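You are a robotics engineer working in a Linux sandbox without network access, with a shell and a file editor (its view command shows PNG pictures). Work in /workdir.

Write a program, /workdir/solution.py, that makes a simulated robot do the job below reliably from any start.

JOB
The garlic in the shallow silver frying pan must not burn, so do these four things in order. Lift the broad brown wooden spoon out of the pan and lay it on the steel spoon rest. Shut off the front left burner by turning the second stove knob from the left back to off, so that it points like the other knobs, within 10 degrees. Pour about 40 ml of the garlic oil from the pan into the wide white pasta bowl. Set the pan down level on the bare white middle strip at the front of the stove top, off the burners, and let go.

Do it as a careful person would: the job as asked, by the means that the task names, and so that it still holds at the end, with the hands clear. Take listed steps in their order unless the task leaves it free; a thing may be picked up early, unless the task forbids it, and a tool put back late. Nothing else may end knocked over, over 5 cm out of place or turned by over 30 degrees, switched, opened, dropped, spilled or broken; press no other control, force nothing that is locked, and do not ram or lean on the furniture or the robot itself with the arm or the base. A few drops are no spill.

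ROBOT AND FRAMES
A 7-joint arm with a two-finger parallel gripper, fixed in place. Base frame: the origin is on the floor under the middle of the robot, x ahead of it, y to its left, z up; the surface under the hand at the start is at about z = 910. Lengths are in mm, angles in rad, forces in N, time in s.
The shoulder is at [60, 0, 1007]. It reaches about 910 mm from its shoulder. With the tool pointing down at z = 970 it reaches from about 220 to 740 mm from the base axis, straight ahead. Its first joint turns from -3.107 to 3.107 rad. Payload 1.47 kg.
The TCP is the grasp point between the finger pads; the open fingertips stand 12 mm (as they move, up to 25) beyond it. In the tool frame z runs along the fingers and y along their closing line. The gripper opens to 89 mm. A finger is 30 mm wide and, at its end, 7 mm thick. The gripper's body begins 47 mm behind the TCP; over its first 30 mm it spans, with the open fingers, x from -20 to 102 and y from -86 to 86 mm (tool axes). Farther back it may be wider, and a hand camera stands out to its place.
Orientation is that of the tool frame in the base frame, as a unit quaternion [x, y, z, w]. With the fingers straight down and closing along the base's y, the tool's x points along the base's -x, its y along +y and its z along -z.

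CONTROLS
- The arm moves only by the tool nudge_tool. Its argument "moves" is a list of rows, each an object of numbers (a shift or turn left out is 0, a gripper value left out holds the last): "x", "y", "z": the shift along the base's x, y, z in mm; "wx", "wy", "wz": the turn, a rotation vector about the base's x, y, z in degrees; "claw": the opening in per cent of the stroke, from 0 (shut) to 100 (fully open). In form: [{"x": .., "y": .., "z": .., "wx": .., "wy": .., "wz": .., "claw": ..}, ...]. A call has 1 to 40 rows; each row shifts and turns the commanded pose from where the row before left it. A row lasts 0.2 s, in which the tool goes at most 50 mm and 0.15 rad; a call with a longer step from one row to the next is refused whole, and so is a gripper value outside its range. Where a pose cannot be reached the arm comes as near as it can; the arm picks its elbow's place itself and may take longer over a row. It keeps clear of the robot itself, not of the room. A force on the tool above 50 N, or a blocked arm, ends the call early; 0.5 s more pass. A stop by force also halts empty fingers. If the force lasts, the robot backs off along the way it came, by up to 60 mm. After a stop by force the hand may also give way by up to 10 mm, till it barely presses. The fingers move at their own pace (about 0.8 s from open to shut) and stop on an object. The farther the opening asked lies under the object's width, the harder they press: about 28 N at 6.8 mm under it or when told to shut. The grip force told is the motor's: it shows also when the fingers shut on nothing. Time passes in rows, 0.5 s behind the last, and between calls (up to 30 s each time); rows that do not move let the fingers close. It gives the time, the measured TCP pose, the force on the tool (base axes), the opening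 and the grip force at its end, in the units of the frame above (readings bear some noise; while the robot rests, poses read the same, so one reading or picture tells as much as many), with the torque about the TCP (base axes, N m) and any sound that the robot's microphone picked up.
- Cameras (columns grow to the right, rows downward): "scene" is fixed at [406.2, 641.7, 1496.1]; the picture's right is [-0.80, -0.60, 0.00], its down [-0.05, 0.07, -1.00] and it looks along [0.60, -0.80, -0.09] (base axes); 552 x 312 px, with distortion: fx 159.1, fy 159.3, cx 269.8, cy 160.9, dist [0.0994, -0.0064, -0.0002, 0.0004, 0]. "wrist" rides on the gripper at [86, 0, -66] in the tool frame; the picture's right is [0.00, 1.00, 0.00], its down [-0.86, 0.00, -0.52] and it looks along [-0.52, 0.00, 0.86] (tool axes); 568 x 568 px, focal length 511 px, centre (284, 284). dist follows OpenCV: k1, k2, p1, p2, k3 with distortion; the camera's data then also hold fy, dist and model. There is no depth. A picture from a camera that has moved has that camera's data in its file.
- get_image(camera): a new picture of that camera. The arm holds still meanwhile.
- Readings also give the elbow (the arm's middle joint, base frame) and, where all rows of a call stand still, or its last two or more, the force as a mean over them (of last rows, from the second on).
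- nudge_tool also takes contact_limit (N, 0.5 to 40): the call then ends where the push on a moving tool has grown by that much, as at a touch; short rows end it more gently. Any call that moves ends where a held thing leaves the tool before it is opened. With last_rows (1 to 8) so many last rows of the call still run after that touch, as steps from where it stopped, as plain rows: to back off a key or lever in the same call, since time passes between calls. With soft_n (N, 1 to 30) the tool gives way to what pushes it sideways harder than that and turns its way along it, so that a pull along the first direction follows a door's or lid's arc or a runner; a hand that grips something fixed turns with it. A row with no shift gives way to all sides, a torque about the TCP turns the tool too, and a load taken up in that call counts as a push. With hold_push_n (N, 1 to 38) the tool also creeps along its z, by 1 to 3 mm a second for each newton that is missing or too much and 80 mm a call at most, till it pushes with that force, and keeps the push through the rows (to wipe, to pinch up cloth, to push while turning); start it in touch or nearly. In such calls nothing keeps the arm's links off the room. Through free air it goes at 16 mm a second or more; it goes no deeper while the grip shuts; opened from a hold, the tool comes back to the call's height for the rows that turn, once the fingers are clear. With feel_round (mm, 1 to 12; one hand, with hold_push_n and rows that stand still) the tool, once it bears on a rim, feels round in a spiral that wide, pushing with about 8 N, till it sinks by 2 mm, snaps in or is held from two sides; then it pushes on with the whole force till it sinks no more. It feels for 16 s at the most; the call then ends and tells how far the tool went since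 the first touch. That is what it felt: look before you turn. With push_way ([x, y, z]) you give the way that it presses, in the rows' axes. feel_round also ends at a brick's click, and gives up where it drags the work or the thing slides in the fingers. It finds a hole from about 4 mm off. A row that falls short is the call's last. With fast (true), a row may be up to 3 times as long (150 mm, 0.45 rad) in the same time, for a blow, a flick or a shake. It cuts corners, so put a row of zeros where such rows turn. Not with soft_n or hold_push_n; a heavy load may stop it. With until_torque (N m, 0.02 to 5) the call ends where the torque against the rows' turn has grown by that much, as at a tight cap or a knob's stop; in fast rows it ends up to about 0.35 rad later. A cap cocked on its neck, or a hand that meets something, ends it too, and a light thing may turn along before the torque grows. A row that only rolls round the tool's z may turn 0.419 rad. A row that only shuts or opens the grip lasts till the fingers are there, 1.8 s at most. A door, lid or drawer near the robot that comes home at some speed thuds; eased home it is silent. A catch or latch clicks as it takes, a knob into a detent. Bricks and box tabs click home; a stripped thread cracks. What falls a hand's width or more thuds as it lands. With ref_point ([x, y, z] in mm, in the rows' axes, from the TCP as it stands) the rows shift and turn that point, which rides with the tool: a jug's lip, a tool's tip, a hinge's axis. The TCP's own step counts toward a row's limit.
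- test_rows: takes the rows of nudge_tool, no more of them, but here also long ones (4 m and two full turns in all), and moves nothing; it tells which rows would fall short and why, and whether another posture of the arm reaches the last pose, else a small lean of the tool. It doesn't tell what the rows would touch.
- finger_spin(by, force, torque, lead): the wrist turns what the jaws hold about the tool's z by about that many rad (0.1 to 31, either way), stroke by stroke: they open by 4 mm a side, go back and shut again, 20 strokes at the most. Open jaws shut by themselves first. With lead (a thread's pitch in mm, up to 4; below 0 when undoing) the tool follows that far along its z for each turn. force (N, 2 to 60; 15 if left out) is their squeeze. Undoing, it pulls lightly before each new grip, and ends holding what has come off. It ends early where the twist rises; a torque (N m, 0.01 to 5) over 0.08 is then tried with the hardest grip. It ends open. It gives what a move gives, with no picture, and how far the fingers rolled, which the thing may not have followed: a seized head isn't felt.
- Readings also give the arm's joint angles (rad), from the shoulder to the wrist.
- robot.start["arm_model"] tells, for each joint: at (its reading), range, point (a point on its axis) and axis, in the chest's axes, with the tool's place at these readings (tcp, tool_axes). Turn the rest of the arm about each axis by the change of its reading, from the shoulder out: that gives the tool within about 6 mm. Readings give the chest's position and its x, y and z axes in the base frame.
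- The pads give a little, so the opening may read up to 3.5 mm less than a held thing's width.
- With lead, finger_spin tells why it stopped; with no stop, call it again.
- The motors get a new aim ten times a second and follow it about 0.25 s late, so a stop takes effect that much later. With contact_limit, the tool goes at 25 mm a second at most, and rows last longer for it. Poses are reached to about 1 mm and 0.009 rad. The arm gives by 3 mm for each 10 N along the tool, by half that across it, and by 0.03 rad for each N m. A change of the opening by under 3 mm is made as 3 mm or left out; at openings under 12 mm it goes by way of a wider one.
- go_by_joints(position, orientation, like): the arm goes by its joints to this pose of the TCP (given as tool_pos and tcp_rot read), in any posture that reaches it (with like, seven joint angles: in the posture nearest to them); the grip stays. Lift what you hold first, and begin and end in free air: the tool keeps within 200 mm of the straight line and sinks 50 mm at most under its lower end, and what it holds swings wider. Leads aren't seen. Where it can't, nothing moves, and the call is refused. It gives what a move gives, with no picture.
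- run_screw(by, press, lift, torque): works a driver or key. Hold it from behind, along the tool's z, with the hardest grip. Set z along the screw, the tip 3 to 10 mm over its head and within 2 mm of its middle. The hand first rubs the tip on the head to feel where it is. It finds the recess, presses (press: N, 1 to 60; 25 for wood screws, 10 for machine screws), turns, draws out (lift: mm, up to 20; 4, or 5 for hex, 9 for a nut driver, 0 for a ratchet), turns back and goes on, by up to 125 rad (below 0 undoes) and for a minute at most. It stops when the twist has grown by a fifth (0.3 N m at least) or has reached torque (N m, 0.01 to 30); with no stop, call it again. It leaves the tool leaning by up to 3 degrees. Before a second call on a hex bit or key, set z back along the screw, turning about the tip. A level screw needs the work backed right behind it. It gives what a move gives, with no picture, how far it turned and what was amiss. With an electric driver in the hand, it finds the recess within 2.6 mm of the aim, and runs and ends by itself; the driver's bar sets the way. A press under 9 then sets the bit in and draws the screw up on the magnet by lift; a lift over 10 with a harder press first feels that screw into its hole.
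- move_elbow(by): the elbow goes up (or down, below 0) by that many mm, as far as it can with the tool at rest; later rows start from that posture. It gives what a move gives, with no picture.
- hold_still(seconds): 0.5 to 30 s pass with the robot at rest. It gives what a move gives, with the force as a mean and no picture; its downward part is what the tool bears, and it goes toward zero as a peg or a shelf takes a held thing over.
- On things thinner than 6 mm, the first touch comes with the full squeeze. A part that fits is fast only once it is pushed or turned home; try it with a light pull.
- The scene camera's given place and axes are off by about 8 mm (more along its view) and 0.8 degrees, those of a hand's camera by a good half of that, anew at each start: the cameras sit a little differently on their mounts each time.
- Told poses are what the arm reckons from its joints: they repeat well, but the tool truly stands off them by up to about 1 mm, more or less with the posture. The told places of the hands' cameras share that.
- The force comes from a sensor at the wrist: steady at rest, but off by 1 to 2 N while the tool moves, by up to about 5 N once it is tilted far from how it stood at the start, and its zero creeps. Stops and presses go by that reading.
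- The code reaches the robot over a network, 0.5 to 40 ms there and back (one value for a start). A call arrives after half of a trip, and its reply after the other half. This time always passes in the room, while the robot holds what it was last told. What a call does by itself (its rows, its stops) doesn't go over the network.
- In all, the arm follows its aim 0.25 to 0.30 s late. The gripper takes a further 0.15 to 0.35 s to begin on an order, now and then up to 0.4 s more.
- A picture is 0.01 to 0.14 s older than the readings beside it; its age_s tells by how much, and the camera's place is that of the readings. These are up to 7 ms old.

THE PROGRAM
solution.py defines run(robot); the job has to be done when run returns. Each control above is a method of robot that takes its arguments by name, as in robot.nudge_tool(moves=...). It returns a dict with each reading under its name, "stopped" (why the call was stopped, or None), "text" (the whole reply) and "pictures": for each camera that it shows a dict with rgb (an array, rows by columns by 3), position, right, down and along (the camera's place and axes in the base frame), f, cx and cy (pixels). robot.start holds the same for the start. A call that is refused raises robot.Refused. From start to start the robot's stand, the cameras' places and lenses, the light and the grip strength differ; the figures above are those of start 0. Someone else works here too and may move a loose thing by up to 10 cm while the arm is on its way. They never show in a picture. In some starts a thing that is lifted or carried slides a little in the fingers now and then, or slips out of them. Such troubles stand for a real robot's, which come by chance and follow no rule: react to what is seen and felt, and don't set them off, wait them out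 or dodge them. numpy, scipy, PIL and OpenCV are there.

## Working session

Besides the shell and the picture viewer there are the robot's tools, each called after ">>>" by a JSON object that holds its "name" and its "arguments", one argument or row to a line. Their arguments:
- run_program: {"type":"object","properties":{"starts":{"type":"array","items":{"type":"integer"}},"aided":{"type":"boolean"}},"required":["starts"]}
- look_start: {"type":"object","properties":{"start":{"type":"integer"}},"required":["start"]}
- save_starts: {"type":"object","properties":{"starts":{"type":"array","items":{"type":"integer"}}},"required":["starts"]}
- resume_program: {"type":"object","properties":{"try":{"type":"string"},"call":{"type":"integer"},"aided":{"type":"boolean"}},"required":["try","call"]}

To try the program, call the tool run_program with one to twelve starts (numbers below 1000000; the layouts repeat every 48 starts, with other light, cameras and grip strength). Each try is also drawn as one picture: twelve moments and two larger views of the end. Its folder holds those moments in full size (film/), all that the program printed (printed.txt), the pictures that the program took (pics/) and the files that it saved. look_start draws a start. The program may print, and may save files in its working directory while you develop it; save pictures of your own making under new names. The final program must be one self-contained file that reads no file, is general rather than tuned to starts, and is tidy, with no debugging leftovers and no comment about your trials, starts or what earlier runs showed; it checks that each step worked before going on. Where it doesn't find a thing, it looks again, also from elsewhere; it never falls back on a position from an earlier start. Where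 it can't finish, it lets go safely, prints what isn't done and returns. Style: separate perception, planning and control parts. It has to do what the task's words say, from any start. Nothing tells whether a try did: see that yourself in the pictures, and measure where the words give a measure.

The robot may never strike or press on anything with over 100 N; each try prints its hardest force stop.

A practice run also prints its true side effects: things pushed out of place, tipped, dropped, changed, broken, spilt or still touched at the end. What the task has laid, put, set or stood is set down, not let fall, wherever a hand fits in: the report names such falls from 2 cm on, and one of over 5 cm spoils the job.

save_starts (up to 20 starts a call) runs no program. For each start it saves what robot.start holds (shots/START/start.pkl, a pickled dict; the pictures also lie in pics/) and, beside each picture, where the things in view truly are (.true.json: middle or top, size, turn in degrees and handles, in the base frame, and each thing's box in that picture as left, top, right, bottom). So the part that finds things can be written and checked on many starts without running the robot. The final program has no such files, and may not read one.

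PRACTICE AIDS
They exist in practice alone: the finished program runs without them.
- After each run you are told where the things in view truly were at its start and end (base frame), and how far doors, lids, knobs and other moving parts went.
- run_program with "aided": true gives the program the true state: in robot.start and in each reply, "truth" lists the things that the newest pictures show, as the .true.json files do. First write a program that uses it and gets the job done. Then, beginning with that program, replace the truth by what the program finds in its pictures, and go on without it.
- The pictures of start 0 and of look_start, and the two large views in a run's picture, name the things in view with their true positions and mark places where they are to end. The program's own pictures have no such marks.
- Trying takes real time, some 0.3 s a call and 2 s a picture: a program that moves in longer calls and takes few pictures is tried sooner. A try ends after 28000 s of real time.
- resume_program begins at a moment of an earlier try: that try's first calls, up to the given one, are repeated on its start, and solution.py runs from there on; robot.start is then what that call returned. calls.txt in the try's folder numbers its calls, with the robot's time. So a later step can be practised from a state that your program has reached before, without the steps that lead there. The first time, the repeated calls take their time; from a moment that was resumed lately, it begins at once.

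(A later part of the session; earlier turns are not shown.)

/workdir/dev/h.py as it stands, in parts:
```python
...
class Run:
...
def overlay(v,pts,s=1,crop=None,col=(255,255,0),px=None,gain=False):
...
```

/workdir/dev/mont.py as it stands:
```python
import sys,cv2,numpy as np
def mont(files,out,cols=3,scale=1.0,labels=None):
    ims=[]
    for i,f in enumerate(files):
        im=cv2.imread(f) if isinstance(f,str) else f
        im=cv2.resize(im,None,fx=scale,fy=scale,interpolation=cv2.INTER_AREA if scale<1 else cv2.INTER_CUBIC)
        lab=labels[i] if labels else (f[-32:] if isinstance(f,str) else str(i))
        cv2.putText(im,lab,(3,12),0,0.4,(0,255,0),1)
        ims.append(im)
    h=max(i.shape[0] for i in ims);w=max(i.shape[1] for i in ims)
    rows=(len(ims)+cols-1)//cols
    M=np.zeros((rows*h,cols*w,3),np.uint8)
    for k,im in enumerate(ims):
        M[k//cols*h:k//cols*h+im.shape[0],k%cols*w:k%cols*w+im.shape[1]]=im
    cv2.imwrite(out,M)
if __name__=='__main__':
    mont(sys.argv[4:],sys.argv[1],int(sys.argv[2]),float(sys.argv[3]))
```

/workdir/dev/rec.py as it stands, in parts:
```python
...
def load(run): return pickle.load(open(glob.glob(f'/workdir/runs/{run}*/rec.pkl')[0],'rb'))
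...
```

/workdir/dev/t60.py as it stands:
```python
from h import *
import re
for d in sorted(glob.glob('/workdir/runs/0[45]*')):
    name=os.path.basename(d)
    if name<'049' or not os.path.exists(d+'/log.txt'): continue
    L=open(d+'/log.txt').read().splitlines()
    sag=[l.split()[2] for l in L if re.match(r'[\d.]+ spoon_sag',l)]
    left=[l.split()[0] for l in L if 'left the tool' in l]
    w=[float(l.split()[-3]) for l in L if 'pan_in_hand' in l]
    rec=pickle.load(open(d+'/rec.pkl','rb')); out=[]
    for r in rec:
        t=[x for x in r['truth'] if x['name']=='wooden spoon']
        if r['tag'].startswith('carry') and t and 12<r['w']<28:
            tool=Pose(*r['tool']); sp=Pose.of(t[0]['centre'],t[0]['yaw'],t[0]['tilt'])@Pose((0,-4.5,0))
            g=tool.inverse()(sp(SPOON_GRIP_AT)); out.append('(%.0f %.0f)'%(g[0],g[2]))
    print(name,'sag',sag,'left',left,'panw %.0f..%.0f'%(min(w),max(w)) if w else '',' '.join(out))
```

>>> {"name": "run_program", "arguments": {
  "starts": [120,121,122,123,124,125,126,127,128,129,130,131],
  "aided": true
}}

```text
start 120: the program ran to its end; ended at 205 s after 143 calls; force stops 0; side effects: none; picture: runs/061_start120/film.png
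truly, at the start (base frame, mm): wooden spoon middle [419.0, -502.0, 985.0], turned 147.0 degrees; spoon rest middle [302.0, -761.0, 930.0], turned -91.0 degrees; front left burner knob middle [535.0, -353.0, 838.0], turned to 90.0 degrees (shut 0.0, open 165.0); frying pan middle [458.0, -479.0, 978.0], turned 152.0 degrees; pasta bowl middle [112.0, -519.0, 956.0], turned 180.0 degrees; stove middle strip top [331.0, -485.0, 914.0], turned 180.0 degrees; burner grate middle [112.0, -523.0, 922.0], turned 180.0 degrees; front right burner knob middle [131.0, -353.0, 838.0], turned to 0.0 degrees (shut 0.0, open 165.0)
truly, at the end (base frame, mm): wooden spoon middle [291.0, -746.0, 944.0], turned 94.0 degrees; spoon rest middle [302.0, -761.0, 930.0], turned -91.0 degrees; front left burner knob middle [535.0, -353.0, 838.0], turned to -0.0 degrees (shut 0.0, open 165.0); frying pan middle [281.0, -376.0, 958.0], turned 120.0 degrees; pasta bowl middle [112.0, -519.0, 956.0], turned 180.0 degrees; stove middle strip top [331.0, -485.0, 914.0], turned 180.0 degrees; oven knob middle [333.0, -353.0, 838.0], turned to 0.0 degrees (shut 0.0, open 265.0)
truly, parts that move: front left burner knob turns from 0 (shut) to 165 (open) degrees: 90 at the start, -0 to 90.6 on the way, -0 at the end; front right burner knob turns from 0 (shut) to 165 (open) degrees: 0 at the start, 0 to 0 on the way, 0 at the end; oven knob turns from 0 (shut) to 265 (open) degrees: 0 at the start, 0 to 0 on the way, 0 at the end; back left burner knob turns from 0 (shut) to 165 (open) degrees: 0 at the start, 0 to 0 on the way, 0 at the end; back right burner knob turns from 0 (shut) to 165 (open) degrees: 0 at the start, 0 to 0 on the way, 0 at the end; oven door turns from 0 (shut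) to 88 (open) degrees: -0 at the start, -0 to -0 on the way, -0 at the end
Done: the spoon lies on its rest
Done: the knob points 1 degrees from off
Done: the bowl holds about 43 ml
Done: the pan stands on the strip

start 121: the program ran to its end; ended at 274 s after 186 calls; force stops 0; side effects: none; picture: runs/061_start121/film.png
truly, at the start (base frame, mm): wooden spoon middle [369.0, -552.0, 985.0], turned 147.0 degrees; spoon rest middle [252.0, -811.0, 930.0], turned -91.0 degrees; front left burner knob middle [485.0, -403.0, 838.0], turned to 90.0 degrees (shut 0.0, open 165.0); frying pan middle [408.0, -529.0, 978.0], turned 152.0 degrees; pasta bowl middle [62.0, -569.0, 956.0], turned 180.0 degrees; stove middle strip top [281.0, -535.0, 914.0], turned 180.0 degrees; oven knob middle [283.0, -403.0, 838.0], turned to 0.0 degrees (shut 0.0, open 265.0); front right burner knob middle [81.0, -403.0, 838.0], turned to 0.0 degrees (shut 0.0, open 165.0); burner grate middle [62.0, -573.0, 922.0], turned 180.0 degrees
truly, at the end (base frame, mm): wooden spoon middle [236.0, -803.0, 944.0], turned 94.0 degrees; spoon rest middle [252.0, -812.0, 930.0], turned -91.0 degrees; front left burner knob middle [485.0, -403.0, 838.0], turned to -0.0 degrees (shut 0.0, open 165.0); frying pan middle [226.0, -426.0, 958.0], turned 121.0 degrees; pasta bowl middle [62.0, -569.0, 956.0], turned 180.0 degrees; stove middle strip top [281.0, -535.0, 914.0], turned 180.0 degrees; oven knob middle [283.0, -403.0, 838.0], turned to 0.0 degrees (shut 0.0, open 265.0)
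truly, parts that move: front left burner knob turns from 0 (shut) to 165 (open) degrees: 90 at the start, -0 to 90 on the way, -0 at the end; oven knob turns from 0 (shut) to 265 (open) degrees: 0 at the start, 0 to 0 on the way, 0 at the end; front right burner knob turns from 0 (shut) to 165 (open) degrees: 0 at the start, 0 to 0 on the way, 0 at the end; hood light knob turns from 0 (shut) to 90 (open) degrees: 90 at the start, 90 to 90 on the way, 90 at the end; back left burner knob turns from 0 (shut) to 165 (open) degrees: 0 at the start, 0 to 0 on the way, 0 at the end; back right burner knob turns from 0 (shut) to 165 (open) degrees: 0 at the start, 0 to 0 on the way, 0 at the end; oven door turns from 0 (shut) to 88 (open) degrees: -0 at the start, -0 to -0 on the way, -0 at the end
Trouble: the spoon does not stay in the fingers
Done: the knob points -1 degrees from off
Done: the spoon lies on its rest
Done: the bowl holds about 41 ml
Done: the pan stands on the strip

start 122: the program ran to its end; ended at 189 s after 129 calls; force stops 0; side effects: none; picture: runs/061_start122/film.png
truly, at the start (base frame, mm): wooden spoon middle [419.0, -452.0, 985.0], turned 147.0 degrees; spoon rest middle [302.0, -711.0, 930.0], turned -91.0 degrees; front left burner knob middle [535.0, -303.0, 838.0], turned to 90.0 degrees (shut 0.0, open 165.0); frying pan middle [458.0, -429.0, 978.0], turned 152.0 degrees; pasta bowl middle [112.0, -469.0, 956.0], turned 180.0 degrees; stove middle strip top [331.0, -435.0, 914.0], turned 180.0 degrees; oven knob middle [333.0, -303.0, 838.0], turned to 0.0 degrees (shut 0.0, open 265.0)
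truly, at the end (base frame, mm): wooden spoon middle [288.0, -704.0, 944.0], turned 94.0 degrees; spoon rest middle [302.0, -711.0, 930.0], turned -91.0 degrees; front left burner knob middle [535.0, -303.0, 838.0], turned to -0.0 degrees (shut 0.0, open 165.0); frying pan middle [280.0, -324.0, 958.0], turned 123.0 degrees; pasta bowl middle [112.0, -469.0, 956.0], turned 180.0 degrees; stove middle strip top [331.0, -435.0, 914.0], turned 180.0 degrees; oven knob middle [333.0, -303.0, 838.0], turned to 0.0 degrees (shut 0.0, open 265.0)
truly, parts that move: front left burner knob turns from 0 (shut) to 165 (open) degrees: 90 at the start, -0 to 90 on the way, -0 at the end; oven knob turns from 0 (shut) to 265 (open) degrees: 0 at the start, 0 to 0 on the way, 0 at the end; hood light knob turns from 0 (shut) to 90 (open) degrees: 90 at the start, 90 to 90 on the way, 90 at the end; back left burner knob turns from 0 (shut) to 165 (open) degrees: 0 at the start, 0 to 0 on the way, 0 at the end; front right burner knob turns from 0 (shut) to 165 (open) degrees: 0 at the start, 0 to 0 on the way, 0 at the end; oven door turns from 0 (shut) to 88 (open) degrees: -0 at the start, -0 to -0 on the way, -0 at the end; back right burner knob turns from 0 (shut) to 165 (open) degrees: 0 at the start, 0 to 0 on the way, 0 at the end
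Done: the spoon lies on its rest
Done: the knob points -2 degrees from off
Done: the bowl holds about 39 ml
Done: the pan stands on the strip

start 123: the program ran to its end; ended at 220 s after 147 calls; force stops 0; side effects: none; picture: runs/061_start123/film.png
truly, at the start (base frame, mm): wooden spoon middle [469.0, -502.0, 985.0], turned 147.0 degrees; spoon rest middle [352.0, -761.0, 930.0], turned -91.0 degrees; front left burner knob middle [585.0, -353.0, 838.0], turned to 90.0 degrees (shut 0.0, open 165.0); frying pan middle [508.0, -479.0, 978.0], turned 152.0 degrees; pasta bowl middle [162.0, -519.0, 956.0], turned 180.0 degrees; stove middle strip top [381.0, -485.0, 914.0], turned 180.0 degrees
truly, at the end (base frame, mm): wooden spoon middle [337.0, -755.0, 944.0], turned 94.0 degrees; spoon rest middle [352.0, -761.0, 930.0], turned -91.0 degrees; front left burner knob middle [585.0, -353.0, 838.0], turned to -0.0 degrees (shut 0.0, open 165.0); frying pan middle [330.0, -375.0, 958.0], turned 122.0 degrees; pasta bowl middle [162.0, -519.0, 956.0], turned 180.0 degrees; stove middle strip top [381.0, -485.0, 914.0], turned 180.0 degrees; oven knob middle [383.0, -353.0, 838.0], turned to 0.0 degrees (shut 0.0, open 265.0)
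truly, parts that move: front left burner knob turns from 0 (shut) to 165 (open) degrees: 90 at the start, -0 to 90 on the way, -0 at the end; oven knob turns from 0 (shut) to 265 (open) degrees: 0 at the start, 0 to 0 on the way, 0 at the end; back left burner knob turns from 0 (shut) to 165 (open) degrees: 0 at the start, 0 to 0 on the way, 0 at the end; front right burner knob turns from 0 (shut) to 165 (open) degrees: 0 at the start, 0 to 0 on the way, 0 at the end; back right burner knob turns from 0 (shut) to 165 (open) degrees: 0 at the start, 0 to 0 on the way, 0 at the end; oven door turns from 0 (shut) to 88 (open) degrees: -0 at the start, -0 to -0 on the way, -0 at the end
Done: the spoon lies on its rest
Done: the knob points -1 degrees from off
Done: the bowl holds about 39 ml
Done: the pan stands on the strip

start 124: the program ran to its end; ended at 192 s after 128 calls; force stops 0; side effects: none; picture: runs/061_start124/film.png
truly, at the start (base frame, mm): wooden spoon middle [419.0, -502.0, 985.0], turned 147.0 degrees; spoon rest middle [302.0, -761.0, 930.0], turned -91.0 degrees; front left burner knob middle [535.0, -353.0, 838.0], turned to 90.0 degrees (shut 0.0, open 165.0); frying pan middle [458.0, -479.0, 978.0], turned 152.0 degrees; pasta bowl middle [112.0, -519.0, 956.0], turned 180.0 degrees; stove middle strip top [331.0, -485.0, 914.0], turned 180.0 degrees; oven knob middle [333.0, -353.0, 838.0], turned to 0.0 degrees (shut 0.0, open 265.0)
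truly, at the end (base frame, mm): wooden spoon middle [291.0, -753.0, 944.0], turned 95.0 degrees; spoon rest middle [302.0, -761.0, 930.0], turned -91.0 degrees; front left burner knob middle [535.0, -353.0, 838.0], turned to -0.0 degrees (shut 0.0, open 165.0); frying pan middle [280.0, -377.0, 958.0], turned 122.0 degrees; pasta bowl middle [112.0, -519.0, 956.0], turned 180.0 degrees; stove middle strip top [331.0, -485.0, 914.0], turned 180.0 degrees; oven knob middle [333.0, -353.0, 838.0], turned to 0.0 degrees (shut 0.0, open 265.0)
truly, parts that move: front left burner knob turns from 0 (shut) to 165 (open) degrees: 90 at the start, -0 to 90 on the way, -0 at the end; oven knob turns from 0 (shut) to 265 (open) degrees: 0 at the start, 0 to 0 on the way, 0 at the end; hood light knob turns from 0 (shut) to 90 (open) degrees: 90 at the start, 90 to 90 on the way, 90 at the end; front right burner knob turns from 0 (shut) to 165 (open) degrees: 0 at the start, 0 to 0 on the way, 0 at the end; back left burner knob turns from 0 (shut) to 165 (open) degrees: 0 at the start, 0 to 0 on the way, 0 at the end; oven door turns from 0 (shut) to 88 (open) degrees: -0 at the start, -0 to -0 on the way, -0 at the end; back right burner knob turns from 0 (shut) to 165 (open) degrees: 0 at the start, 0 to 0 on the way, 0 at the end
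Done: the spoon lies on its rest
Done: the knob points -1 degrees from off
Done: the bowl holds about 40 ml
Done: the pan stands on the strip

start 125: the program ran to its end; ended at 204 s after 135 calls; force stops 0; side effects: none; picture: runs/061_start125/film.png
truly, at the start (base frame, mm): wooden spoon middle [419.0, -452.0, 985.0], turned 147.0 degrees; spoon rest middle [302.0, -711.0, 930.0], turned -91.0 degrees; front left burner knob middle [535.0, -303.0, 838.0], turned to 90.0 degrees (shut 0.0, open 165.0); frying pan middle [458.0, -429.0, 978.0], turned 152.0 degrees; pasta bowl middle [112.0, -469.0, 956.0], turned 180.0 degrees; stove middle strip top [331.0, -435.0, 914.0], turned 180.0 degrees; hood light knob middle [100.0, -421.0, 1655.0], turned to 90.0 degrees (shut 0.0, open 90.0); burner grate middle [112.0, -472.0, 922.0], turned 180.0 degrees; stock pot lid middle [112.0, -699.0, 1094.0], turned -90.0 degrees
truly, at the end (base frame, mm): wooden spoon middle [291.0, -698.0, 944.0], turned 95.0 degrees; spoon rest middle [302.0, -711.0, 930.0], turned -91.0 degrees; front left burner knob middle [535.0, -303.0, 838.0], turned to -0.0 degrees (shut 0.0, open 165.0); frying pan middle [279.0, -317.0, 958.0], turned 122.0 degrees; pasta bowl middle [112.0, -469.0, 956.0], turned 180.0 degrees; stove middle strip top [331.0, -435.0, 914.0], turned 180.0 degrees; oven knob middle [333.0, -303.0, 838.0], turned to 0.0 degrees (shut 0.0, open 265.0)
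truly, parts that move: front left burner knob turns from 0 (shut) to 165 (open) degrees: 90 at the start, -0 to 90 on the way, -0 at the end; hood light knob turns from 0 (shut) to 90 (open) degrees: 90 at the start, 90 to 90 on the way, 90 at the end; oven knob turns from 0 (shut) to 265 (open) degrees: 0 at the start, 0 to 0 on the way, 0 at the end; back left burner knob turns from 0 (shut) to 165 (open) degrees: 0 at the start, 0 to 0 on the way, 0 at the end; front right burner knob turns from 0 (shut) to 165 (open) degrees: 0 at the start, 0 to 0 on the way, 0 at the end; oven door turns from 0 (shut) to 88 (open) degrees: -0 at the start, -0 to -0 on the way, -0 at the end; back right burner knob turns from 0 (shut) to 165 (open) degrees: 0 at the start, 0 to 0 on the way, 0 at the end
Done: the spoon lies on its rest
Done: the knob points -2 degrees from off
Done: the bowl holds about 40 ml
Done: the pan stands on the strip

start 126: the program ran to its end; ended at 190 s after 128 calls; force stops 0; side effects: none; picture: runs/061_start126/film.png
truly, at the start (base frame, mm): wooden spoon middle [469.0, -502.0, 985.0], turned 147.0 degrees; spoon rest middle [352.0, -761.0, 930.0], turned -91.0 degrees; front left burner knob middle [585.0, -353.0, 838.0], turned to 90.0 degrees (shut 0.0, open 165.0); frying pan middle [508.0, -479.0, 978.0], turned 152.0 degrees; pasta bowl middle [162.0, -519.0, 956.0], turned 180.0 degrees; stove middle strip top [381.0, -485.0, 914.0], turned 180.0 degrees
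truly, at the end (base frame, mm): wooden spoon middle [337.0, -754.0, 944.0], turned 93.0 degrees; spoon rest middle [352.0, -761.0, 930.0], turned -91.0 degrees; front left burner knob middle [585.0, -353.0, 838.0], turned to -0.0 degrees (shut 0.0, open 165.0); frying pan middle [329.0, -375.0, 958.0], turned 122.0 degrees; pasta bowl middle [162.0, -519.0, 956.0], turned 180.0 degrees; stove middle strip top [381.0, -485.0, 914.0], turned 180.0 degrees; oven knob middle [383.0, -353.0, 838.0], turned to 0.0 degrees (shut 0.0, open 265.0)
truly, parts that move: front left burner knob turns from 0 (shut) to 165 (open) degrees: 90 at the start, -0 to 92.5 on the way, -0 at the end; hood light knob turns from 0 (shut) to 90 (open) degrees: 90 at the start, 90 to 90 on the way, 90 at the end; oven knob turns from 0 (shut) to 265 (open) degrees: 0 at the start, 0 to 0 on the way, 0 at the end; back left burner knob turns from 0 (shut) to 165 (open) degrees: 0 at the start, 0 to 0 on the way, 0 at the end; front right burner knob turns from 0 (shut) to 165 (open) degrees: 0 at the start, 0 to 0 on the way, 0 at the end; back right burner knob turns from 0 (shut) to 165 (open) degrees: 0 at the start, 0 to 0 on the way, 0 at the end; oven door turns from 0 (shut) to 88 (open) degrees: -0 at the start, -0 to -0 on the way, -0 at the end
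Done: the spoon lies on its rest
Done: the knob points -0 degrees from off
Done: the bowl holds about 39 ml
Done: the pan stands on the strip

start 127: the program ran to its end; ended at 186 s after 128 calls; force stops 0; side effects: none; picture: runs/061_start127/film.png
truly, at the start (base frame, mm): wooden spoon middle [419.0, -502.0, 985.0], turned 147.0 degrees; spoon rest middle [302.0, -761.0, 930.0], turned -91.0 degrees; front left burner knob middle [535.0, -353.0, 838.0], turned to 90.0 degrees (shut 0.0, open 165.0); frying pan middle [458.0, -479.0, 978.0], turned 152.0 degrees; pasta bowl middle [112.0, -519.0, 956.0], turned 180.0 degrees; stove middle strip top [331.0, -485.0, 914.0], turned 180.0 degrees; burner grate middle [112.0, -523.0, 922.0], turned 180.0 degrees; hood light knob middle [100.0, -471.0, 1655.0], turned to 90.0 degrees (shut 0.0, open 90.0); back right burner knob middle [31.0, -353.0, 838.0], turned to 0.0 degrees (shut 0.0, open 165.0)
truly, at the end (base frame, mm): wooden spoon middle [293.0, -752.0, 944.0], turned 94.0 degrees; spoon rest middle [302.0, -761.0, 930.0], turned -91.0 degrees; front left burner knob middle [535.0, -353.0, 838.0], turned to -0.0 degrees (shut 0.0, open 165.0); frying pan middle [283.0, -374.0, 958.0], turned 122.0 degrees; pasta bowl middle [112.0, -519.0, 956.0], turned 180.0 degrees; stove middle strip top [331.0, -485.0, 914.0], turned 180.0 degrees; oven knob middle [333.0, -353.0, 838.0], turned to 0.0 degrees (shut 0.0, open 265.0)
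truly, parts that move: front left burner knob turns from 0 (shut) to 165 (open) degrees: 90 at the start, -0 to 90.9 on the way, -0 at the end; hood light knob turns from 0 (shut) to 90 (open) degrees: 90 at the start, 90 to 90 on the way, 90 at the end; back right burner knob turns from 0 (shut) to 165 (open) degrees: 0 at the start, 0 to 0 on the way, 0 at the end; oven knob turns from 0 (shut) to 265 (open) degrees: 0 at the start, 0 to 0 on the way, 0 at the end; back left burner knob turns from 0 (shut) to 165 (open) degrees: 0 at the start, 0 to 0 on the way, 0 at the end; front right burner knob turns from 0 (shut) to 165 (open) degrees: 0 at the start, 0 to 0 on the way, 0 at the end; oven door turns from 0 (shut) to 88 (open) degrees: -0 at the start, -0 to -0 on the way, -0 at the end
Done: the spoon lies on its rest
Done: the knob points 1 degrees from off
Done: the bowl holds about 40 ml
Done: the pan stands on the strip

start 128: the program ran to its end; ended at 184 s after 128 calls; force stops 0; side effects: none; picture: runs/061_start128/film.png
truly, at the start (base frame, mm): wooden spoon middle [419.0, -452.0, 985.0], turned 147.0 degrees; spoon rest middle [302.0, -711.0, 930.0], turned -91.0 degrees; front left burner knob middle [535.0, -303.0, 838.0], turned to 90.0 degrees (shut 0.0, open 165.0); frying pan middle [458.0, -429.0, 978.0], turned 152.0 degrees; pasta bowl middle [112.0, -469.0, 956.0], turned 180.0 degrees; stove middle strip top [331.0, -435.0, 914.0], turned 180.0 degrees; burner grate middle [112.0, -473.0, 922.0], turned 180.0 degrees; oven knob middle [333.0, -303.0, 838.0], turned to 0.0 degrees (shut 0.0, open 265.0); front right burner knob middle [131.0, -303.0, 838.0], turned to 0.0 degrees (shut 0.0, open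 165.0)
truly, at the end (base frame, mm): wooden spoon middle [286.0, -704.0, 944.0], turned 94.0 degrees; spoon rest middle [302.0, -711.0, 930.0], turned -91.0 degrees; front left burner knob middle [535.0, -303.0, 838.0], turned to -0.0 degrees (shut 0.0, open 165.0); frying pan middle [282.0, -325.0, 958.0], turned 122.0 degrees; pasta bowl middle [112.0, -469.0, 956.0], turned 180.0 degrees; stove middle strip top [331.0, -435.0, 914.0], turned 180.0 degrees; oven knob middle [333.0, -303.0, 838.0], turned to 0.0 degrees (shut 0.0, open 265.0)
truly, parts that move: front left burner knob turns from 0 (shut) to 165 (open) degrees: 90 at the start, -0 to 90 on the way, -0 at the end; oven knob turns from 0 (shut) to 265 (open) degrees: 0 at the start, 0 to 0 on the way, 0 at the end; front right burner knob turns from 0 (shut) to 165 (open) degrees: 0 at the start, 0 to 0 on the way, 0 at the end; back left burner knob turns from 0 (shut) to 165 (open) degrees: 0 at the start, 0 to 0 on the way, 0 at the end; back right burner knob turns from 0 (shut) to 165 (open) degrees: 0 at the start, 0 to 0 on the way, 0 at the end; oven door turns from 0 (shut) to 88 (open) degrees: -0 at the start, -0 to -0 on the way, -0 at the end
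Done: the spoon lies on its rest
Done: the knob points 1 degrees from off
Done: the bowl holds about 39 ml
Done: the pan stands on the strip

start 129: the program ran to its end; ended at 214 s after 147 calls; force stops 0; side effects: none; picture: runs/061_start129/film.png
truly, at the start (base frame, mm): wooden spoon middle [469.0, -502.0, 985.0], turned 147.0 degrees; spoon rest middle [352.0, -761.0, 930.0], turned -91.0 degrees; front left burner knob middle [585.0, -353.0, 838.0], turned to 90.0 degrees (shut 0.0, open 165.0); frying pan middle [508.0, -479.0, 978.0], turned 152.0 degrees; pasta bowl middle [162.0, -519.0, 956.0], turned 180.0 degrees; stove middle strip top [381.0, -485.0, 914.0], turned 180.0 degrees
truly, at the end (base frame, mm): wooden spoon middle [338.0, -756.0, 944.0], turned 94.0 degrees; spoon rest middle [352.0, -761.0, 930.0], turned -91.0 degrees; front left burner knob middle [585.0, -353.0, 838.0], turned to -0.0 degrees (shut 0.0, open 165.0); frying pan middle [330.0, -379.0, 958.0], turned 121.0 degrees; pasta bowl middle [162.0, -519.0, 956.0], turned 180.0 degrees; stove middle strip top [381.0, -485.0, 914.0], turned 180.0 degrees; oven knob middle [383.0, -353.0, 838.0], turned to 0.0 degrees (shut 0.0, open 265.0)
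truly, parts that move: front left burner knob turns from 0 (shut) to 165 (open) degrees: 90 at the start, -0 to 90.2 on the way, -0 at the end; oven knob turns from 0 (shut) to 265 (open) degrees: 0 at the start, 0 to 0 on the way, 0 at the end; back left burner knob turns from 0 (shut) to 165 (open) degrees: 0 at the start, 0 to 0 on the way, 0 at the end; front right burner knob turns from 0 (shut) to 165 (open) degrees: 0 at the start, 0 to 0 on the way, 0 at the end; back right burner knob turns from 0 (shut) to 165 (open) degrees: 0 at the start, 0 to 0 on the way, 0 at the end; oven door turns from 0 (shut) to 88 (open) degrees: -0 at the start, -0 to -0 on the way, -0 at the end
Done: the spoon lies on its rest
Done: the knob points -1 degrees from off
Done: the bowl holds about 38 ml
Done: the pan stands on the strip

start 130: the program ran to its end; ended at 204 s after 137 calls; force stops 0; side effects: none; picture: runs/061_start130/film.png
truly, at the start (base frame, mm): wooden spoon middle [419.0, -502.0, 985.0], turned 147.0 degrees; spoon rest middle [302.0, -761.0, 930.0], turned -91.0 degrees; front left burner knob middle [535.0, -353.0, 838.0], turned to 90.0 degrees (shut 0.0, open 165.0); frying pan middle [458.0, -479.0, 978.0], turned 152.0 degrees; pasta bowl middle [112.0, -519.0, 956.0], turned 180.0 degrees; stove middle strip top [331.0, -485.0, 914.0], turned 180.0 degrees
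truly, at the end (base frame, mm): wooden spoon middle [291.0, -757.0, 944.0], turned 94.0 degrees; spoon rest middle [302.0, -761.0, 930.0], turned -91.0 degrees; front left burner knob middle [535.0, -353.0, 838.0], turned to -0.0 degrees (shut 0.0, open 165.0); frying pan middle [278.0, -372.0, 958.0], turned 121.0 degrees; pasta bowl middle [112.0, -519.0, 956.0], turned 180.0 degrees; stove middle strip top [331.0, -485.0, 914.0], turned 180.0 degrees; oven knob middle [333.0, -353.0, 838.0], turned to 0.0 degrees (shut 0.0, open 265.0)
truly, parts that move: front left burner knob turns from 0 (shut) to 165 (open) degrees: 90 at the start, -0 to 90.3 on the way, -0 at the end; oven knob turns from 0 (shut) to 265 (open) degrees: 0 at the start, 0 to 0 on the way, 0 at the end; back left burner knob turns from 0 (shut) to 165 (open) degrees: 0 at the start, 0 to 0 on the way, 0 at the end; front right burner knob turns from 0 (shut) to 165 (open) degrees: 0 at the start, 0 to 0 on the way, 0 at the end; back right burner knob turns from 0 (shut) to 165 (open) degrees: 0 at the start, 0 to 0 on the way, 0 at the end; oven door turns from 0 (shut) to 88 (open) degrees: -0 at the start, -0 to -0 on the way, -0 at the end
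Done: the spoon lies on its rest
Done: the knob points 1 degrees from off
Done: the bowl holds about 37 ml
Done: the pan stands on the strip

start 131: the program ran to its end; ended at 193 s after 128 calls; force stops 0; side effects: none; picture: runs/061_start131/film.png
truly, at the start (base frame, mm): wooden spoon middle [419.0, -452.0, 985.0], turned 147.0 degrees; spoon rest middle [302.0, -711.0, 930.0], turned -91.0 degrees; front left burner knob middle [535.0, -303.0, 838.0], turned to 90.0 degrees (shut 0.0, open 165.0); frying pan middle [458.0, -429.0, 978.0], turned 152.0 degrees; pasta bowl middle [112.0, -469.0, 956.0], turned 180.0 degrees; stove middle strip top [331.0, -435.0, 914.0], turned 180.0 degrees; burner grate middle [112.0, -473.0, 922.0], turned 180.0 degrees; stock pot lid middle [112.0, -699.0, 1094.0], turned -90.0 degrees; front right burner knob middle [131.0, -303.0, 838.0], turned to 0.0 degrees (shut 0.0, open 165.0); stock pot middle [112.0, -699.0, 1003.0], turned -90.0 degrees; oven knob middle [333.0, -303.0, 838.0], turned to 0.0 degrees (shut 0.0, open 265.0); back right burner knob middle [31.0, -303.0, 838.0], turned to 0.0 degrees (shut 0.0, open 165.0); burner grate middle [112.0, -696.0, 922.0], turned 0.0 degrees
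truly, at the end (base frame, mm): wooden spoon middle [289.0, -704.0, 944.0], turned 94.0 degrees; spoon rest middle [302.0, -711.0, 930.0], turned -91.0 degrees; front left burner knob middle [535.0, -303.0, 838.0], turned to -0.0 degrees (shut 0.0, open 165.0); frying pan middle [280.0, -327.0, 958.0], turned 122.0 degrees; pasta bowl middle [112.0, -469.0, 956.0], turned 180.0 degrees; stove middle strip top [331.0, -435.0, 914.0], turned 180.0 degrees; oven knob middle [333.0, -303.0, 838.0], turned to 0.0 degrees (shut 0.0, open 265.0)
truly, parts that move: front left burner knob turns from 0 (shut) to 165 (open) degrees: 90 at the start, -0 to 90 on the way, -0 at the end; front right burner knob turns from 0 (shut) to 165 (open) degrees: 0 at the start, 0 to 0 on the way, 0 at the end; oven knob turns from 0 (shut) to 265 (open) degrees: 0 at the start, 0 to 0 on the way, 0 at the end; back right burner knob turns from 0 (shut) to 165 (open) degrees: 0 at the start, 0 to 0 on the way, 0 at the end; back left burner knob turns from 0 (shut) to 165 (open) degrees: 0 at the start, 0 to 0 on the way, 0 at the end; oven door turns from 0 (shut) to 88 (open) degrees: -0 at the start, -0 to -0 on the way, -0 at the end
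Done: the spoon lies on its rest
Done: the knob points 2 degrees from off
Done: the bowl holds about 40 ml
Done: the pan stands on the strip
```

```bash
cd /workdir/runs; cat 061_start121/log.txt | cut -c1-170 | head -50; cd ../dev; sed -i "s#runs/0\[45\]\*#runs/06*#" t60.py; python3 t60.py; cat h.py | head -60
```

```text
0.0 brightest_bearing -87.0 []
5.1 #1 find_stove STOVE 0.53/0.22 303 OK [ 276.4 -413.2  914. ] 89.8 0.0 0.0 w 88.9 fz 0.4
17.1 #6 refine_stove STOVE 0.60/0.38 899 OK [ 279.9 -407.   914. ] 89.9 0.0 0.0 w 88.9 fz 0.1
17.1 #6 find_spoon SPOON 0.78/0.30 576 OK [ 370.3 -548.3  985. ] 146.9 17.4 17.5 w 88.9 fz 0.1
17.1 #6 find_rest REST 0.67/0.35 320 OK [ 253.1 -689.   914. ] 89.1 0.0 0.0 w 88.9 fz 0.1
17.1 #6 find_pan PAN_RIM 0.88/0.33 382 OK [ 496.4 -578.1  933.6] 151.7 0.0 0.0 w 88.9 fz 0.1
25.8 #7 spoon_still_at SPOON 0.80/0.40 155 OK [ 370.5 -548.3  985.6] 147.0 17.3 17.4 w 32.3 fz 0.2
35.6 #8 spoon_sag SPOON 0.73/0.55 105 OK [ 357.8 -543.3 1016.1] 160.4 30.6 30.7 w 22.0 fz -0.5
35.6 spoon_sag 59.3 []
42.4 #9 spoon_still_at SPOON 0.57/0.40 159 OK [ 369.9 -546.8  985.6] 159.2 17.4 17.5 w 31.9 fz -0.2
49.4 #10 spoon_sag SPOON 0.75/0.55 91 OK [ 359.2 -542.9 1025.9] 159.3 28.3 28.4 w 22.0 fz -0.2
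49.4 spoon_sag 43.1 []
56.5 #11 spoon_still_at SPOON 0.59/0.40 153 OK [ 370.3 -547.2  985.6] 158.6 17.4 17.5 w 31.9 fz -0.1
63.4 #12 spoon_sag SPOON 0.74/0.55 92 OK [ 359.7 -543.4 1025. ] 158.6 28.9 29.0 w 22.0 fz 0.1
63.4 spoon_sag 45.9 []
70.7 #13 spoon_still_at SPOON 0.58/0.40 154 OK [ 370.8 -547.9  985.6] 158.3 17.4 17.5 w 31.9 fz -0.2
77.6 #14 spoon_sag SPOON 0.74/0.55 91 OK [ 361.7 -544.5 1029.6] 158.5 30.4 30.4 w 22.0 fz -0.3
77.6 spoon_sag 42.4 []
95.3 #16 find_knob KNOB 0.75/0.40 64 OK [ 483.9 -407.6  839.1] -0.1 0.7 90.0 w 88.9 fz 0.5
97.4 #17 knob_still_at KNOB 0.74/0.40 128 OK [ 483.8 -407.4  839.1] -0.1 0.9 90.0 w 27.5 fz 0.3
107.0 STOP stopped in row 19: the torque grew by the amount asked; the commanded  [-1.2  1.9  0.4]
110.7 #18 find_knob KNOB 0.66/0.40 64 OK [ 484.5 -404.3  840.3] 179.9 89.1 90.0 w 32.3 fz 0.4
129.6 #25 find_spoon SPOON 0.78/0.30 583 OK [ 387.2 -555.5  979. ] 158.3 15.0 15.0 w 88.9 fz 0.0
129.6 #25 find_rest REST 0.71/0.35 527 OK [ 253.2 -689.1  914. ] 89.0 0.0 0.0 w 88.9 fz 0.0
129.6 #25 find_pan PAN_RIM 0.89/0.33 437 OK [ 496.3 -578.   933.5] 151.7 0.0 0.0 w 88.9 fz 0.0
137.9 #26 spoon_still_at SPOON 0.68/0.40 153 OK [ 387.2 -555.2  979.9] 158.3 14.9 14.9 w 31.7 fz 0.1
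144.8 #27 spoon_sag SPOON 0.80/0.55 61 OK [ 386.9 -557.5 1044.3] 157.9 19.8 19.8 w 21.6 fz -0.6
144.8 spoon_sag 0.0 []
148.2 #28 spoon_sag SPOON 0.79/0.55 62 OK [ 222.6 -528.  1042.1] 93.4 21.7 21.8 w 21.6 fz -0.3
148.2 spoon_sag 0.3 []
151.5 #29 spoon_sag SPOON 0.91/0.55 60 OK [ 240.8 -803.3  983.1] 93.6 10.9 10.9 w 21.6 fz -0.1
151.5 spoon_sag 0.0 []
151.5 #29 rest_still_at REST 0.41/0.30 53 OK [ 253.5 -692.9  914. ] 88.8 0.0 0.0 w 21.6 fz -0.1
153.4 #30 spoon_sag SPOON 0.83/0.55 60 OK [ 241.2 -803.5  948.1] 93.6 7.8 7.9 w 21.6 fz -0.2
153.4 spoon_sag 0.0 []
154.8 STOP stopped in row 4: the force on the tool changed by as much as was aske [-0.6 -0.1  0.4]
161.6 #31 spoon_near SPOON 0.81/0.40 164 OK [ 240.4 -805.3  944.9] 93.8 2.9 3.3 w 88.9 fz 0.2
166.9 #34 find_bowl BOWL 0.90/0.30 147 OK [  59.6 -570.9  934. ] 0.0 0.0 0.0 w 88.9 fz 0.3
166.9 #34 find_pan PAN_RIM 0.79/0.33 304 OK [ 495.8 -577.9  934.3] 151.7 0.0 0.0 w 88.9 fz 0.3
172.2 #35 pan_still_at PAN_FROM_THE_SIDE 0.60/0.42 214 OK [ 495.8 -575.8  934.5] 152.0 0.0 0.0 w 52.8 fz 0.6
174.4 #36 pan_still_at PAN_FROM_THE_SIDE 0.64/0.42 422 OK [ 496.1 -577.7  934.7] 151.1 0.0 0.0 w 52.8 fz 0.6
183.6 #37 pan_in_hand PAN_FROM_THE_SIDE 0.88/0.45 188 OK [ 494.2 -582.4  956.6] 149.8 -2.3 2.3 w 36.7 fz -9.6
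186.1 #38 pan_in_hand PAN_FROM_THE_SIDE 0.82/0.45 188 OK [ 497.5 -565.9 1001.3] 151.2 -0.6 0.6 w 36.7 fz -9.7
190.7 #39 pan_in_hand PAN_FROM_THE_SIDE 0.83/0.45 183 OK [ 344.5 -564.1  986.1] 124.1 -0.0 0.4 w 38.1 fz -9.8
190.7 #39 find_bowl BOWL 0.74/0.30 118 OK [  57.6 -570.8  934. ] 0.0 0.0 0.0 w 38.1 fz -9.8
190.7 oil_in_bowl 0.0 []
190.7 next_tilt 36.8 []
197.8 #40 pan_in_hand PAN_FROM_THE_SIDE 0.78/0.45 180 OK [  33.7 -431.1 1030.1] 102.5 26.0 26.0 w 38.1 fz -10.6
200.1 #41 pan_in_hand PAN_FROM_THE_SIDE 0.80/0.45 183 OK [  27.7 -435.2 1030.5] 101.3 32.2 32.2 w 37.6 fz -10.0
202.2 #42 pan_in_hand PAN_FROM_THE_SIDE 0.76/0.45 180 OK [  33.5 -441.1 1046.3] 102.3 33.6 33.6 w 36.3 fz -9.9
060_start111 sag ['0.0'] left []  (4 17)
060_start112 sag ['0.0'] left []  (3 16)
060_start113 sag ['0.0', '0.0', '0.0', '0.0', '0.0', '0.0', '0.0', '0.0', '0.0'] left []  (2 14) (4 13) (-83 -16) (-83 -18) (-83 -17) (3 11) (3 12) (5 10) (4 10)
060_start114 sag ['1.2', '0.4'] left []  (5 16) (4 16)
060_start115 sag ['1.1'] left []  (3 16)
061_start120 sag ['0.0', '0.0', '0.0', '0.0'] left ['33.5', '42.7'] panw 38..48 (-0 9) (-1 10) (-0 9) (1 9)
061_start121 sag ['59.3', '43.1', '45.9', '42.4', '0.0', '0.3', '0.0', '0.0'] left [] panw 35..38 (-10 31) (0 37) (-2 39) (8 33) (5 13) (5 12) (4 13) (4 12)
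061_start122 sag ['0.0', '0.0', '0.0', '0.0'] left [] panw 37..38 (6 16) (6 15) (7 15) (6 15)
061_start123 sag ['0.0', '0.0', '0.0', '0.0'] left [] panw 31..36 (5 16) (6 15) (5 16) (5 16)
061_start124 sag ['0.0', '0.0', '0.0', '0.0'] left [] panw 36..37 (4 14) (5 14) (4 15) (4 14)
061_start125 sag ['0.0', '1.2', '0.0', '0.0'] left ['35.3'] panw 42..42 (3 12) (3 11) (3 11) (3 12)
061_start126 sag ['0.0', '0.0', '0.0', '0.0'] left [] panw 36..38 (5 14) (6 13) (7 14) (6 14)
061_start127 sag ['0.0', '3.9', '0.9', '0.4'] left [] panw 35..36 (3 17) (4 16) (4 14) (5 13)
061_start128 sag ['0.0', '0.0', '0.0', '0.0'] left [] panw 36..38 (5 16) (6 15) (6 14) (5 15)
061_start129 sag ['0.0', '0.0', '0.0', '0.0'] left [] panw 30..36 (4 16) (4 17) (6 16) (6 15)
061_start130 sag ['54.8', '1.3', '0.4', '0.0', '0.0'] left [] panw 40..46 (-9 30) (6 18) (5 18) (6 19) (6 18)
061_start131 sag ['0.0', '0.0', '0.0', '0.0'] left [] panw 36..38 (5 15) (5 14) (6 13) (6 14)
import sys,glob,pickle,time,os; sys.path.insert(0,'/workdir/dev')
from mont import mont
for f in sorted(glob.glob('/workdir/dev/src/*.py')): exec(compile(open(f).read(),f,'exec'))
np.set_printoptions(precision=1,suppress=True,linewidth=200)
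class Run:
    def __init__(s,name,recal=False):
        s.name=name; s.dir=glob.glob(f'/workdir/runs/{name}*')[0]; s.rec=pickle.load(open(s.dir+'/rec.pkl','rb')); s.v=[]
        if 'seat' in s.rec[-1] and not recal: pickle.dump(s.rec[-1]['seat'],open(s.dir+'/seat.pkl','wb'))
        if recal or not os.path.exists(s.dir+'/seat.pkl'):
            seat=camera_seat([View(r['pic'],Pose(*r['tool']),r['w'],Pose()) for r in s.rec if r['tag'][:4] in('scan','surv') or r['tag'].endswith('survey')]); pickle.dump((seat.p,seat.R),open(s.dir+'/seat.pkl','wb'))
        s.seat=Pose(*pickle.load(open(s.dir+'/seat.pkl','rb'))); known={}
        for r in s.rec:
            v=View(r['pic'],Pose(*r['tool']),r['w'],s.seat); v.tag=r['tag']; v.r=r; known.update({t['name']:t for t in r.get('truth',[])}); v.T=dict(known); s.v.append(v)
    def get(s,*tags): return [v for v in s.v if any(v.tag.startswith(t) for t in tags)]
def t_stove(v): return Pose.of(np.array(v.T['stove middle strip']['top'])+[0,128,0],90)
def t_pan(v):
    t=v.T['frying pan']; c=np.array(t['centre']); h=np.array(t['handles'][0])-c
    return Pose.of(c,t['yaw'],0 if t['tilt']==0 else np.degrees(np.arcsin(h[2]/np.linalg.norm(h)))-10.9).pinned(np.array([101.5,0,44]),c)
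def t_spoon(v):
    t=v.T['wooden spoon']; return Pose.of(t['centre'],t['yaw'],t['tilt'])@Pose((0,-4.5,0))
def t_rest(v):
    t=v.T['spoon rest']; return Pose.of(np.array(t['centre'])*[1,1,0]+Z*914+heading(t['yaw']+180)*122,t['yaw']+180)
def t_bowl(v): return Pose(np.array(v.T['pasta bowl']['centre'])*[1,1,0]+Z*934)
def overlay(v,pts,s=1,crop=None,col=(255,255,0),px=None,gain=False):
    im=v.rgb[...,::-1]
    if gain: im=(255*np.sqrt(im/255)).astype(np.uint8)
    im=cv2.resize(im,None,fx=s,fy=s,interpolation=cv2.INTER_CUBIC)
    for P,c in ([(v.project(p)[0],col) for p in pts]+list(px or [])):
        for p in (P+0.5)*s:
            if np.abs(p).max()<5000: cv2.circle(im,(int(p[0]),int(p[1])),1 if s>1 else 0,c,-1)
    if crop: im=im[crop[1]*s:crop[3]*s,crop[0]*s:crop[2]*s]
    return im
OLD=['044_start5','045_start2','045_start3','045_start7','045_start8','045_start9','045_start1']; NEW=[f'046_start{n}' for n in range(12,17)]
LAY=[(281,-435),(281,-535),(331,-435),(381,-485),(331,-485)]
def lay(name):
    n=int(name.split('start')[1]); o=np.r_[LAY[n%48%5],914.0]
    c=o+[127,6,0]; pan=Pose.of((0,0,0),152).pinned(np.array([101.5,0,0]),c).shifted(20*Z)
    return dict(stove=Pose.of(o+[0,128,0],90),pan=pan,bowl=Pose(o+[-219,-34,20]),rest=Pose.of(o+[-29,-276,0]+heading(89)*122,89))
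def reseat(V,seat):
    for v in V: v.camera=v.told@seat
```

```bash
cd /workdir/dev; cat mont.py; cat > t62.py <<'E'
from h import *
R=Run('061_start121')
ims=[]
for i in (7,8,9,10,11,12,14,26,27):
    v=R.v[i]; t=v.T['wooden spoon']; print(i,v.tag,v.r['t'],v.tool.p,t['centre'],t['yaw'],t['tilt'],v.r['F'],v.r['M'],v.jaw_width)
    ims.append(cv2.resize(overlay(v,[],gain=True),(400,400)))
cv2.imwrite('/tmp/a.png',np.vstack([np.hstack(ims[i:i+3]) for i in (0,3,6)]))
C=pickle.load(open(R.dir+'/calls.pkl','rb'))
for c in C:
    if 25<c[0]<58 or 137<c[0]<146: print('%.1f'%c[0],c[1],np.array(c[3]),np.round(c[4],2).tolist(),c[5])
E
python3 t62.py; sed -n 14,40p ../runs/061_start121/calls.txt | cut -c1-220
```

```text
import sys,cv2,numpy as np
def mont(files,out,cols=3,scale=1.0,labels=None):
    ims=[]
    for i,f in enumerate(files):
        im=cv2.imread(f) if isinstance(f,str) else f
        im=cv2.resize(im,None,fx=scale,fy=scale,interpolation=cv2.INTER_AREA if scale<1 else cv2.INTER_CUBIC)
        lab=labels[i] if labels else (f[-32:] if isinstance(f,str) else str(i))
        cv2.putText(im,lab,(3,12),0,0.4,(0,255,0),1)
        ims.append(im)
    h=max(i.shape[0] for i in ims);w=max(i.shape[1] for i in ims)
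    rows=(len(ims)+cols-1)//cols
    M=np.zeros((rows*h,cols*w,3),np.uint8)
    for k,im in enumerate(ims):
        M[k//cols*h:k//cols*h+im.shape[0],k%cols*w:k%cols*w+im.shape[1]]=im
    cv2.imwrite(out,M)
if __name__=='__main__':
    mont(sys.argv[4:],sys.argv[1],int(sys.argv[2]),float(sys.argv[3]))
7 grip<pick_up 25.8 [ 290.8 -497.8 1129.2] [369.0, -552.0, 985.0] 147.0 18 [-0.1, 0.0, 0.2] [0.02, 0.01, 0.0] 32.3
8 carry<pick_up 35.6 [ 252.9 -505.9 1098.2] [362.0, -550.0, 1012.0] 160.0 28 [-0.1, -0.1, -0.5] [0.03, 0.02, 0.0] 22.0
9 grip<pick_up 42.4 [ 281.6 -516.8 1129.4] [385.0, -557.0, 980.0] 159.0 15 [0.0, 0.2, -0.2] [-0.02, -0.01, -0.03] 31.9
10 carry<pick_up 49.4 [ 252.2 -502.  1099.7] [370.0, -553.0, 1013.0] 159.0 29 [-0.5, 0.3, -0.2] [-0.04, -0.06, -0.03] 22.0
11 grip<pick_up 56.5 [ 283.4 -513.  1128.9] [386.0, -558.0, 980.0] 158.0 15 [-0.3, 0.0, -0.1] [-0.01, -0.02, -0.01] 31.9
12 carry<pick_up 63.4 [ 254.7 -502.1 1099.4] [373.0, -554.0, 1011.0] 159.0 28 [-0.5, -0.1, 0.1] [0.0, -0.06, 0.0] 22.0
14 carry<pick_up 77.6 [ 254.4 -501.5 1099.2] [373.0, -554.0, 1017.0] 158.0 31 [-0.1, -0.2, -0.3] [0.05, 0.08, -0.01] 22.0
26 grip<pick_up 137.9 [ 294.  -519.2 1118.6] [387.0, -560.0, 979.0] 158.0 15 [-0.3, 0.1, 0.1] [-0.01, 0.0, 0.0] 31.7
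27 carry<pick_up 144.8 [ 269.3 -509.8 1088.4] [386.0, -562.0, 1049.0] 158.0 16 [-0.1, -0.2, -0.6] [0.06, 0.09, 0.01] 21.6
25.8 [ 290.8 -497.8 1129.2] [-0.1  0.   0.2] [0.02, 0.01, 0.0] 32.3
27.4 [ 273.1 -484.  1057.1] [ 0.1 -0.1  0.1] [0.02, 0.04, -0.01] 32.3
29.0 [ 269.8 -483.5 1042.4] [-0.2 -0.2  0.3] [0.05, 0.02, 0.01] 32.3
30.8 [ 258.  -508.8 1042.6] [-0.1  0.  -0.1] [-0.01, -0.01, -0.01] 32.3
32.3 [ 252.4 -505.9 1028.3] [-0.1 -0.1  0.1] [0.02, 0.01, 0.01] 32.3
33.7 [ 252.3 -505.9 1028.3] [-0.1  0.1 -0.1] [-0.02, -0.01, -0.03] 21.6
35.6 [ 252.9 -505.9 1098.2] [-0.1 -0.1 -0.5] [0.03, 0.02, 0.0] 22.0
39.7 [ 253.1 -506.4 1028.3] [-0.4  0.2  0.9] [-0.04, -0.04, -0.04] 22.0
40.9 [ 253.2 -506.1 1028.1] [-0.1  0.  -0.2] [0.0, -0.01, -0.01] 31.9
42.4 [ 281.6 -516.8 1129.4] [ 0.   0.2 -0.2] [-0.02, -0.01, -0.03] 31.9
44.0 [ 262.3 -505.6 1055.7] [ 0.  -0.3  0.2] [0.04, 0.03, 0.02] 31.9
46.2 [ 252.9 -501.6 1029.2] [-0.1 -0.1  0. ] [0.02, 0.0, 0.0] 31.9
47.4 [ 252.9 -501.6 1029.2] [-0.2 -0.1  0.2] [0.03, 0.01, 0.01] 22.0
49.4 [ 252.2 -502.  1099.7] [-0.5  0.3 -0.2] [-0.04, -0.06, -0.03] 22.0
53.6 [ 252.7 -502.  1030. ] [-0.2 -0.1  0.5] [0.0, -0.02, -0.01] 22.0
54.7 [ 252.7 -502.  1030. ] [-0.1  0.   0. ] [0.01, 0.0, 0.0] 31.9
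56.5 [ 283.4 -513.  1128.9] [-0.3  0.  -0.1] [-0.01, -0.02, -0.01] 31.9
137.9 [ 294.  -519.2 1118.6] [-0.3  0.1  0.1] [-0.01, 0.0, 0.0] 31.7
139.5 [ 277.1 -510.9 1046. ] [-0.2  0.   0. ] [0.0, 0.0, -0.01] 31.7
141.7 [ 269.7 -508.6 1017.6] [0.  0.  0.3] [0.02, 0.05, 0.0] 31.7
142.9 [ 269.4 -509.7 1017.5] [-0.4  0.1  0.3] [-0.01, -0.01, -0.01] 21.6
144.8 [ 269.3 -509.8 1088.4] [-0.1 -0.2 -0.6] [0.06, 0.09, 0.01] 21.6
14 17.1 s get_image
15 21.8 s nudge_tool
16 24.2 s go_by_joints
17 25.8 s nudge_tool
18 25.8 s get_image
19 27.4 s nudge_tool
20 29.0 s nudge_tool
21 30.8 s nudge_tool
22 32.3 s nudge_tool
23 33.7 s nudge_tool
24 35.6 s nudge_tool
25 35.7 s get_image
26 39.7 s nudge_tool
27 40.9 s nudge_tool
28 42.4 s nudge_tool
29 42.4 s get_image
30 44.0 s nudge_tool
31 46.2 s nudge_tool
32 47.4 s nudge_tool
33 49.4 s nudge_tool
34 49.4 s get_image
35 53.6 s nudge_tool
36 54.7 s nudge_tool
37 56.5 s nudge_tool
38 56.5 s get_image
39 58.1 s nudge_tool
40 60.2 s nudge_tool
```

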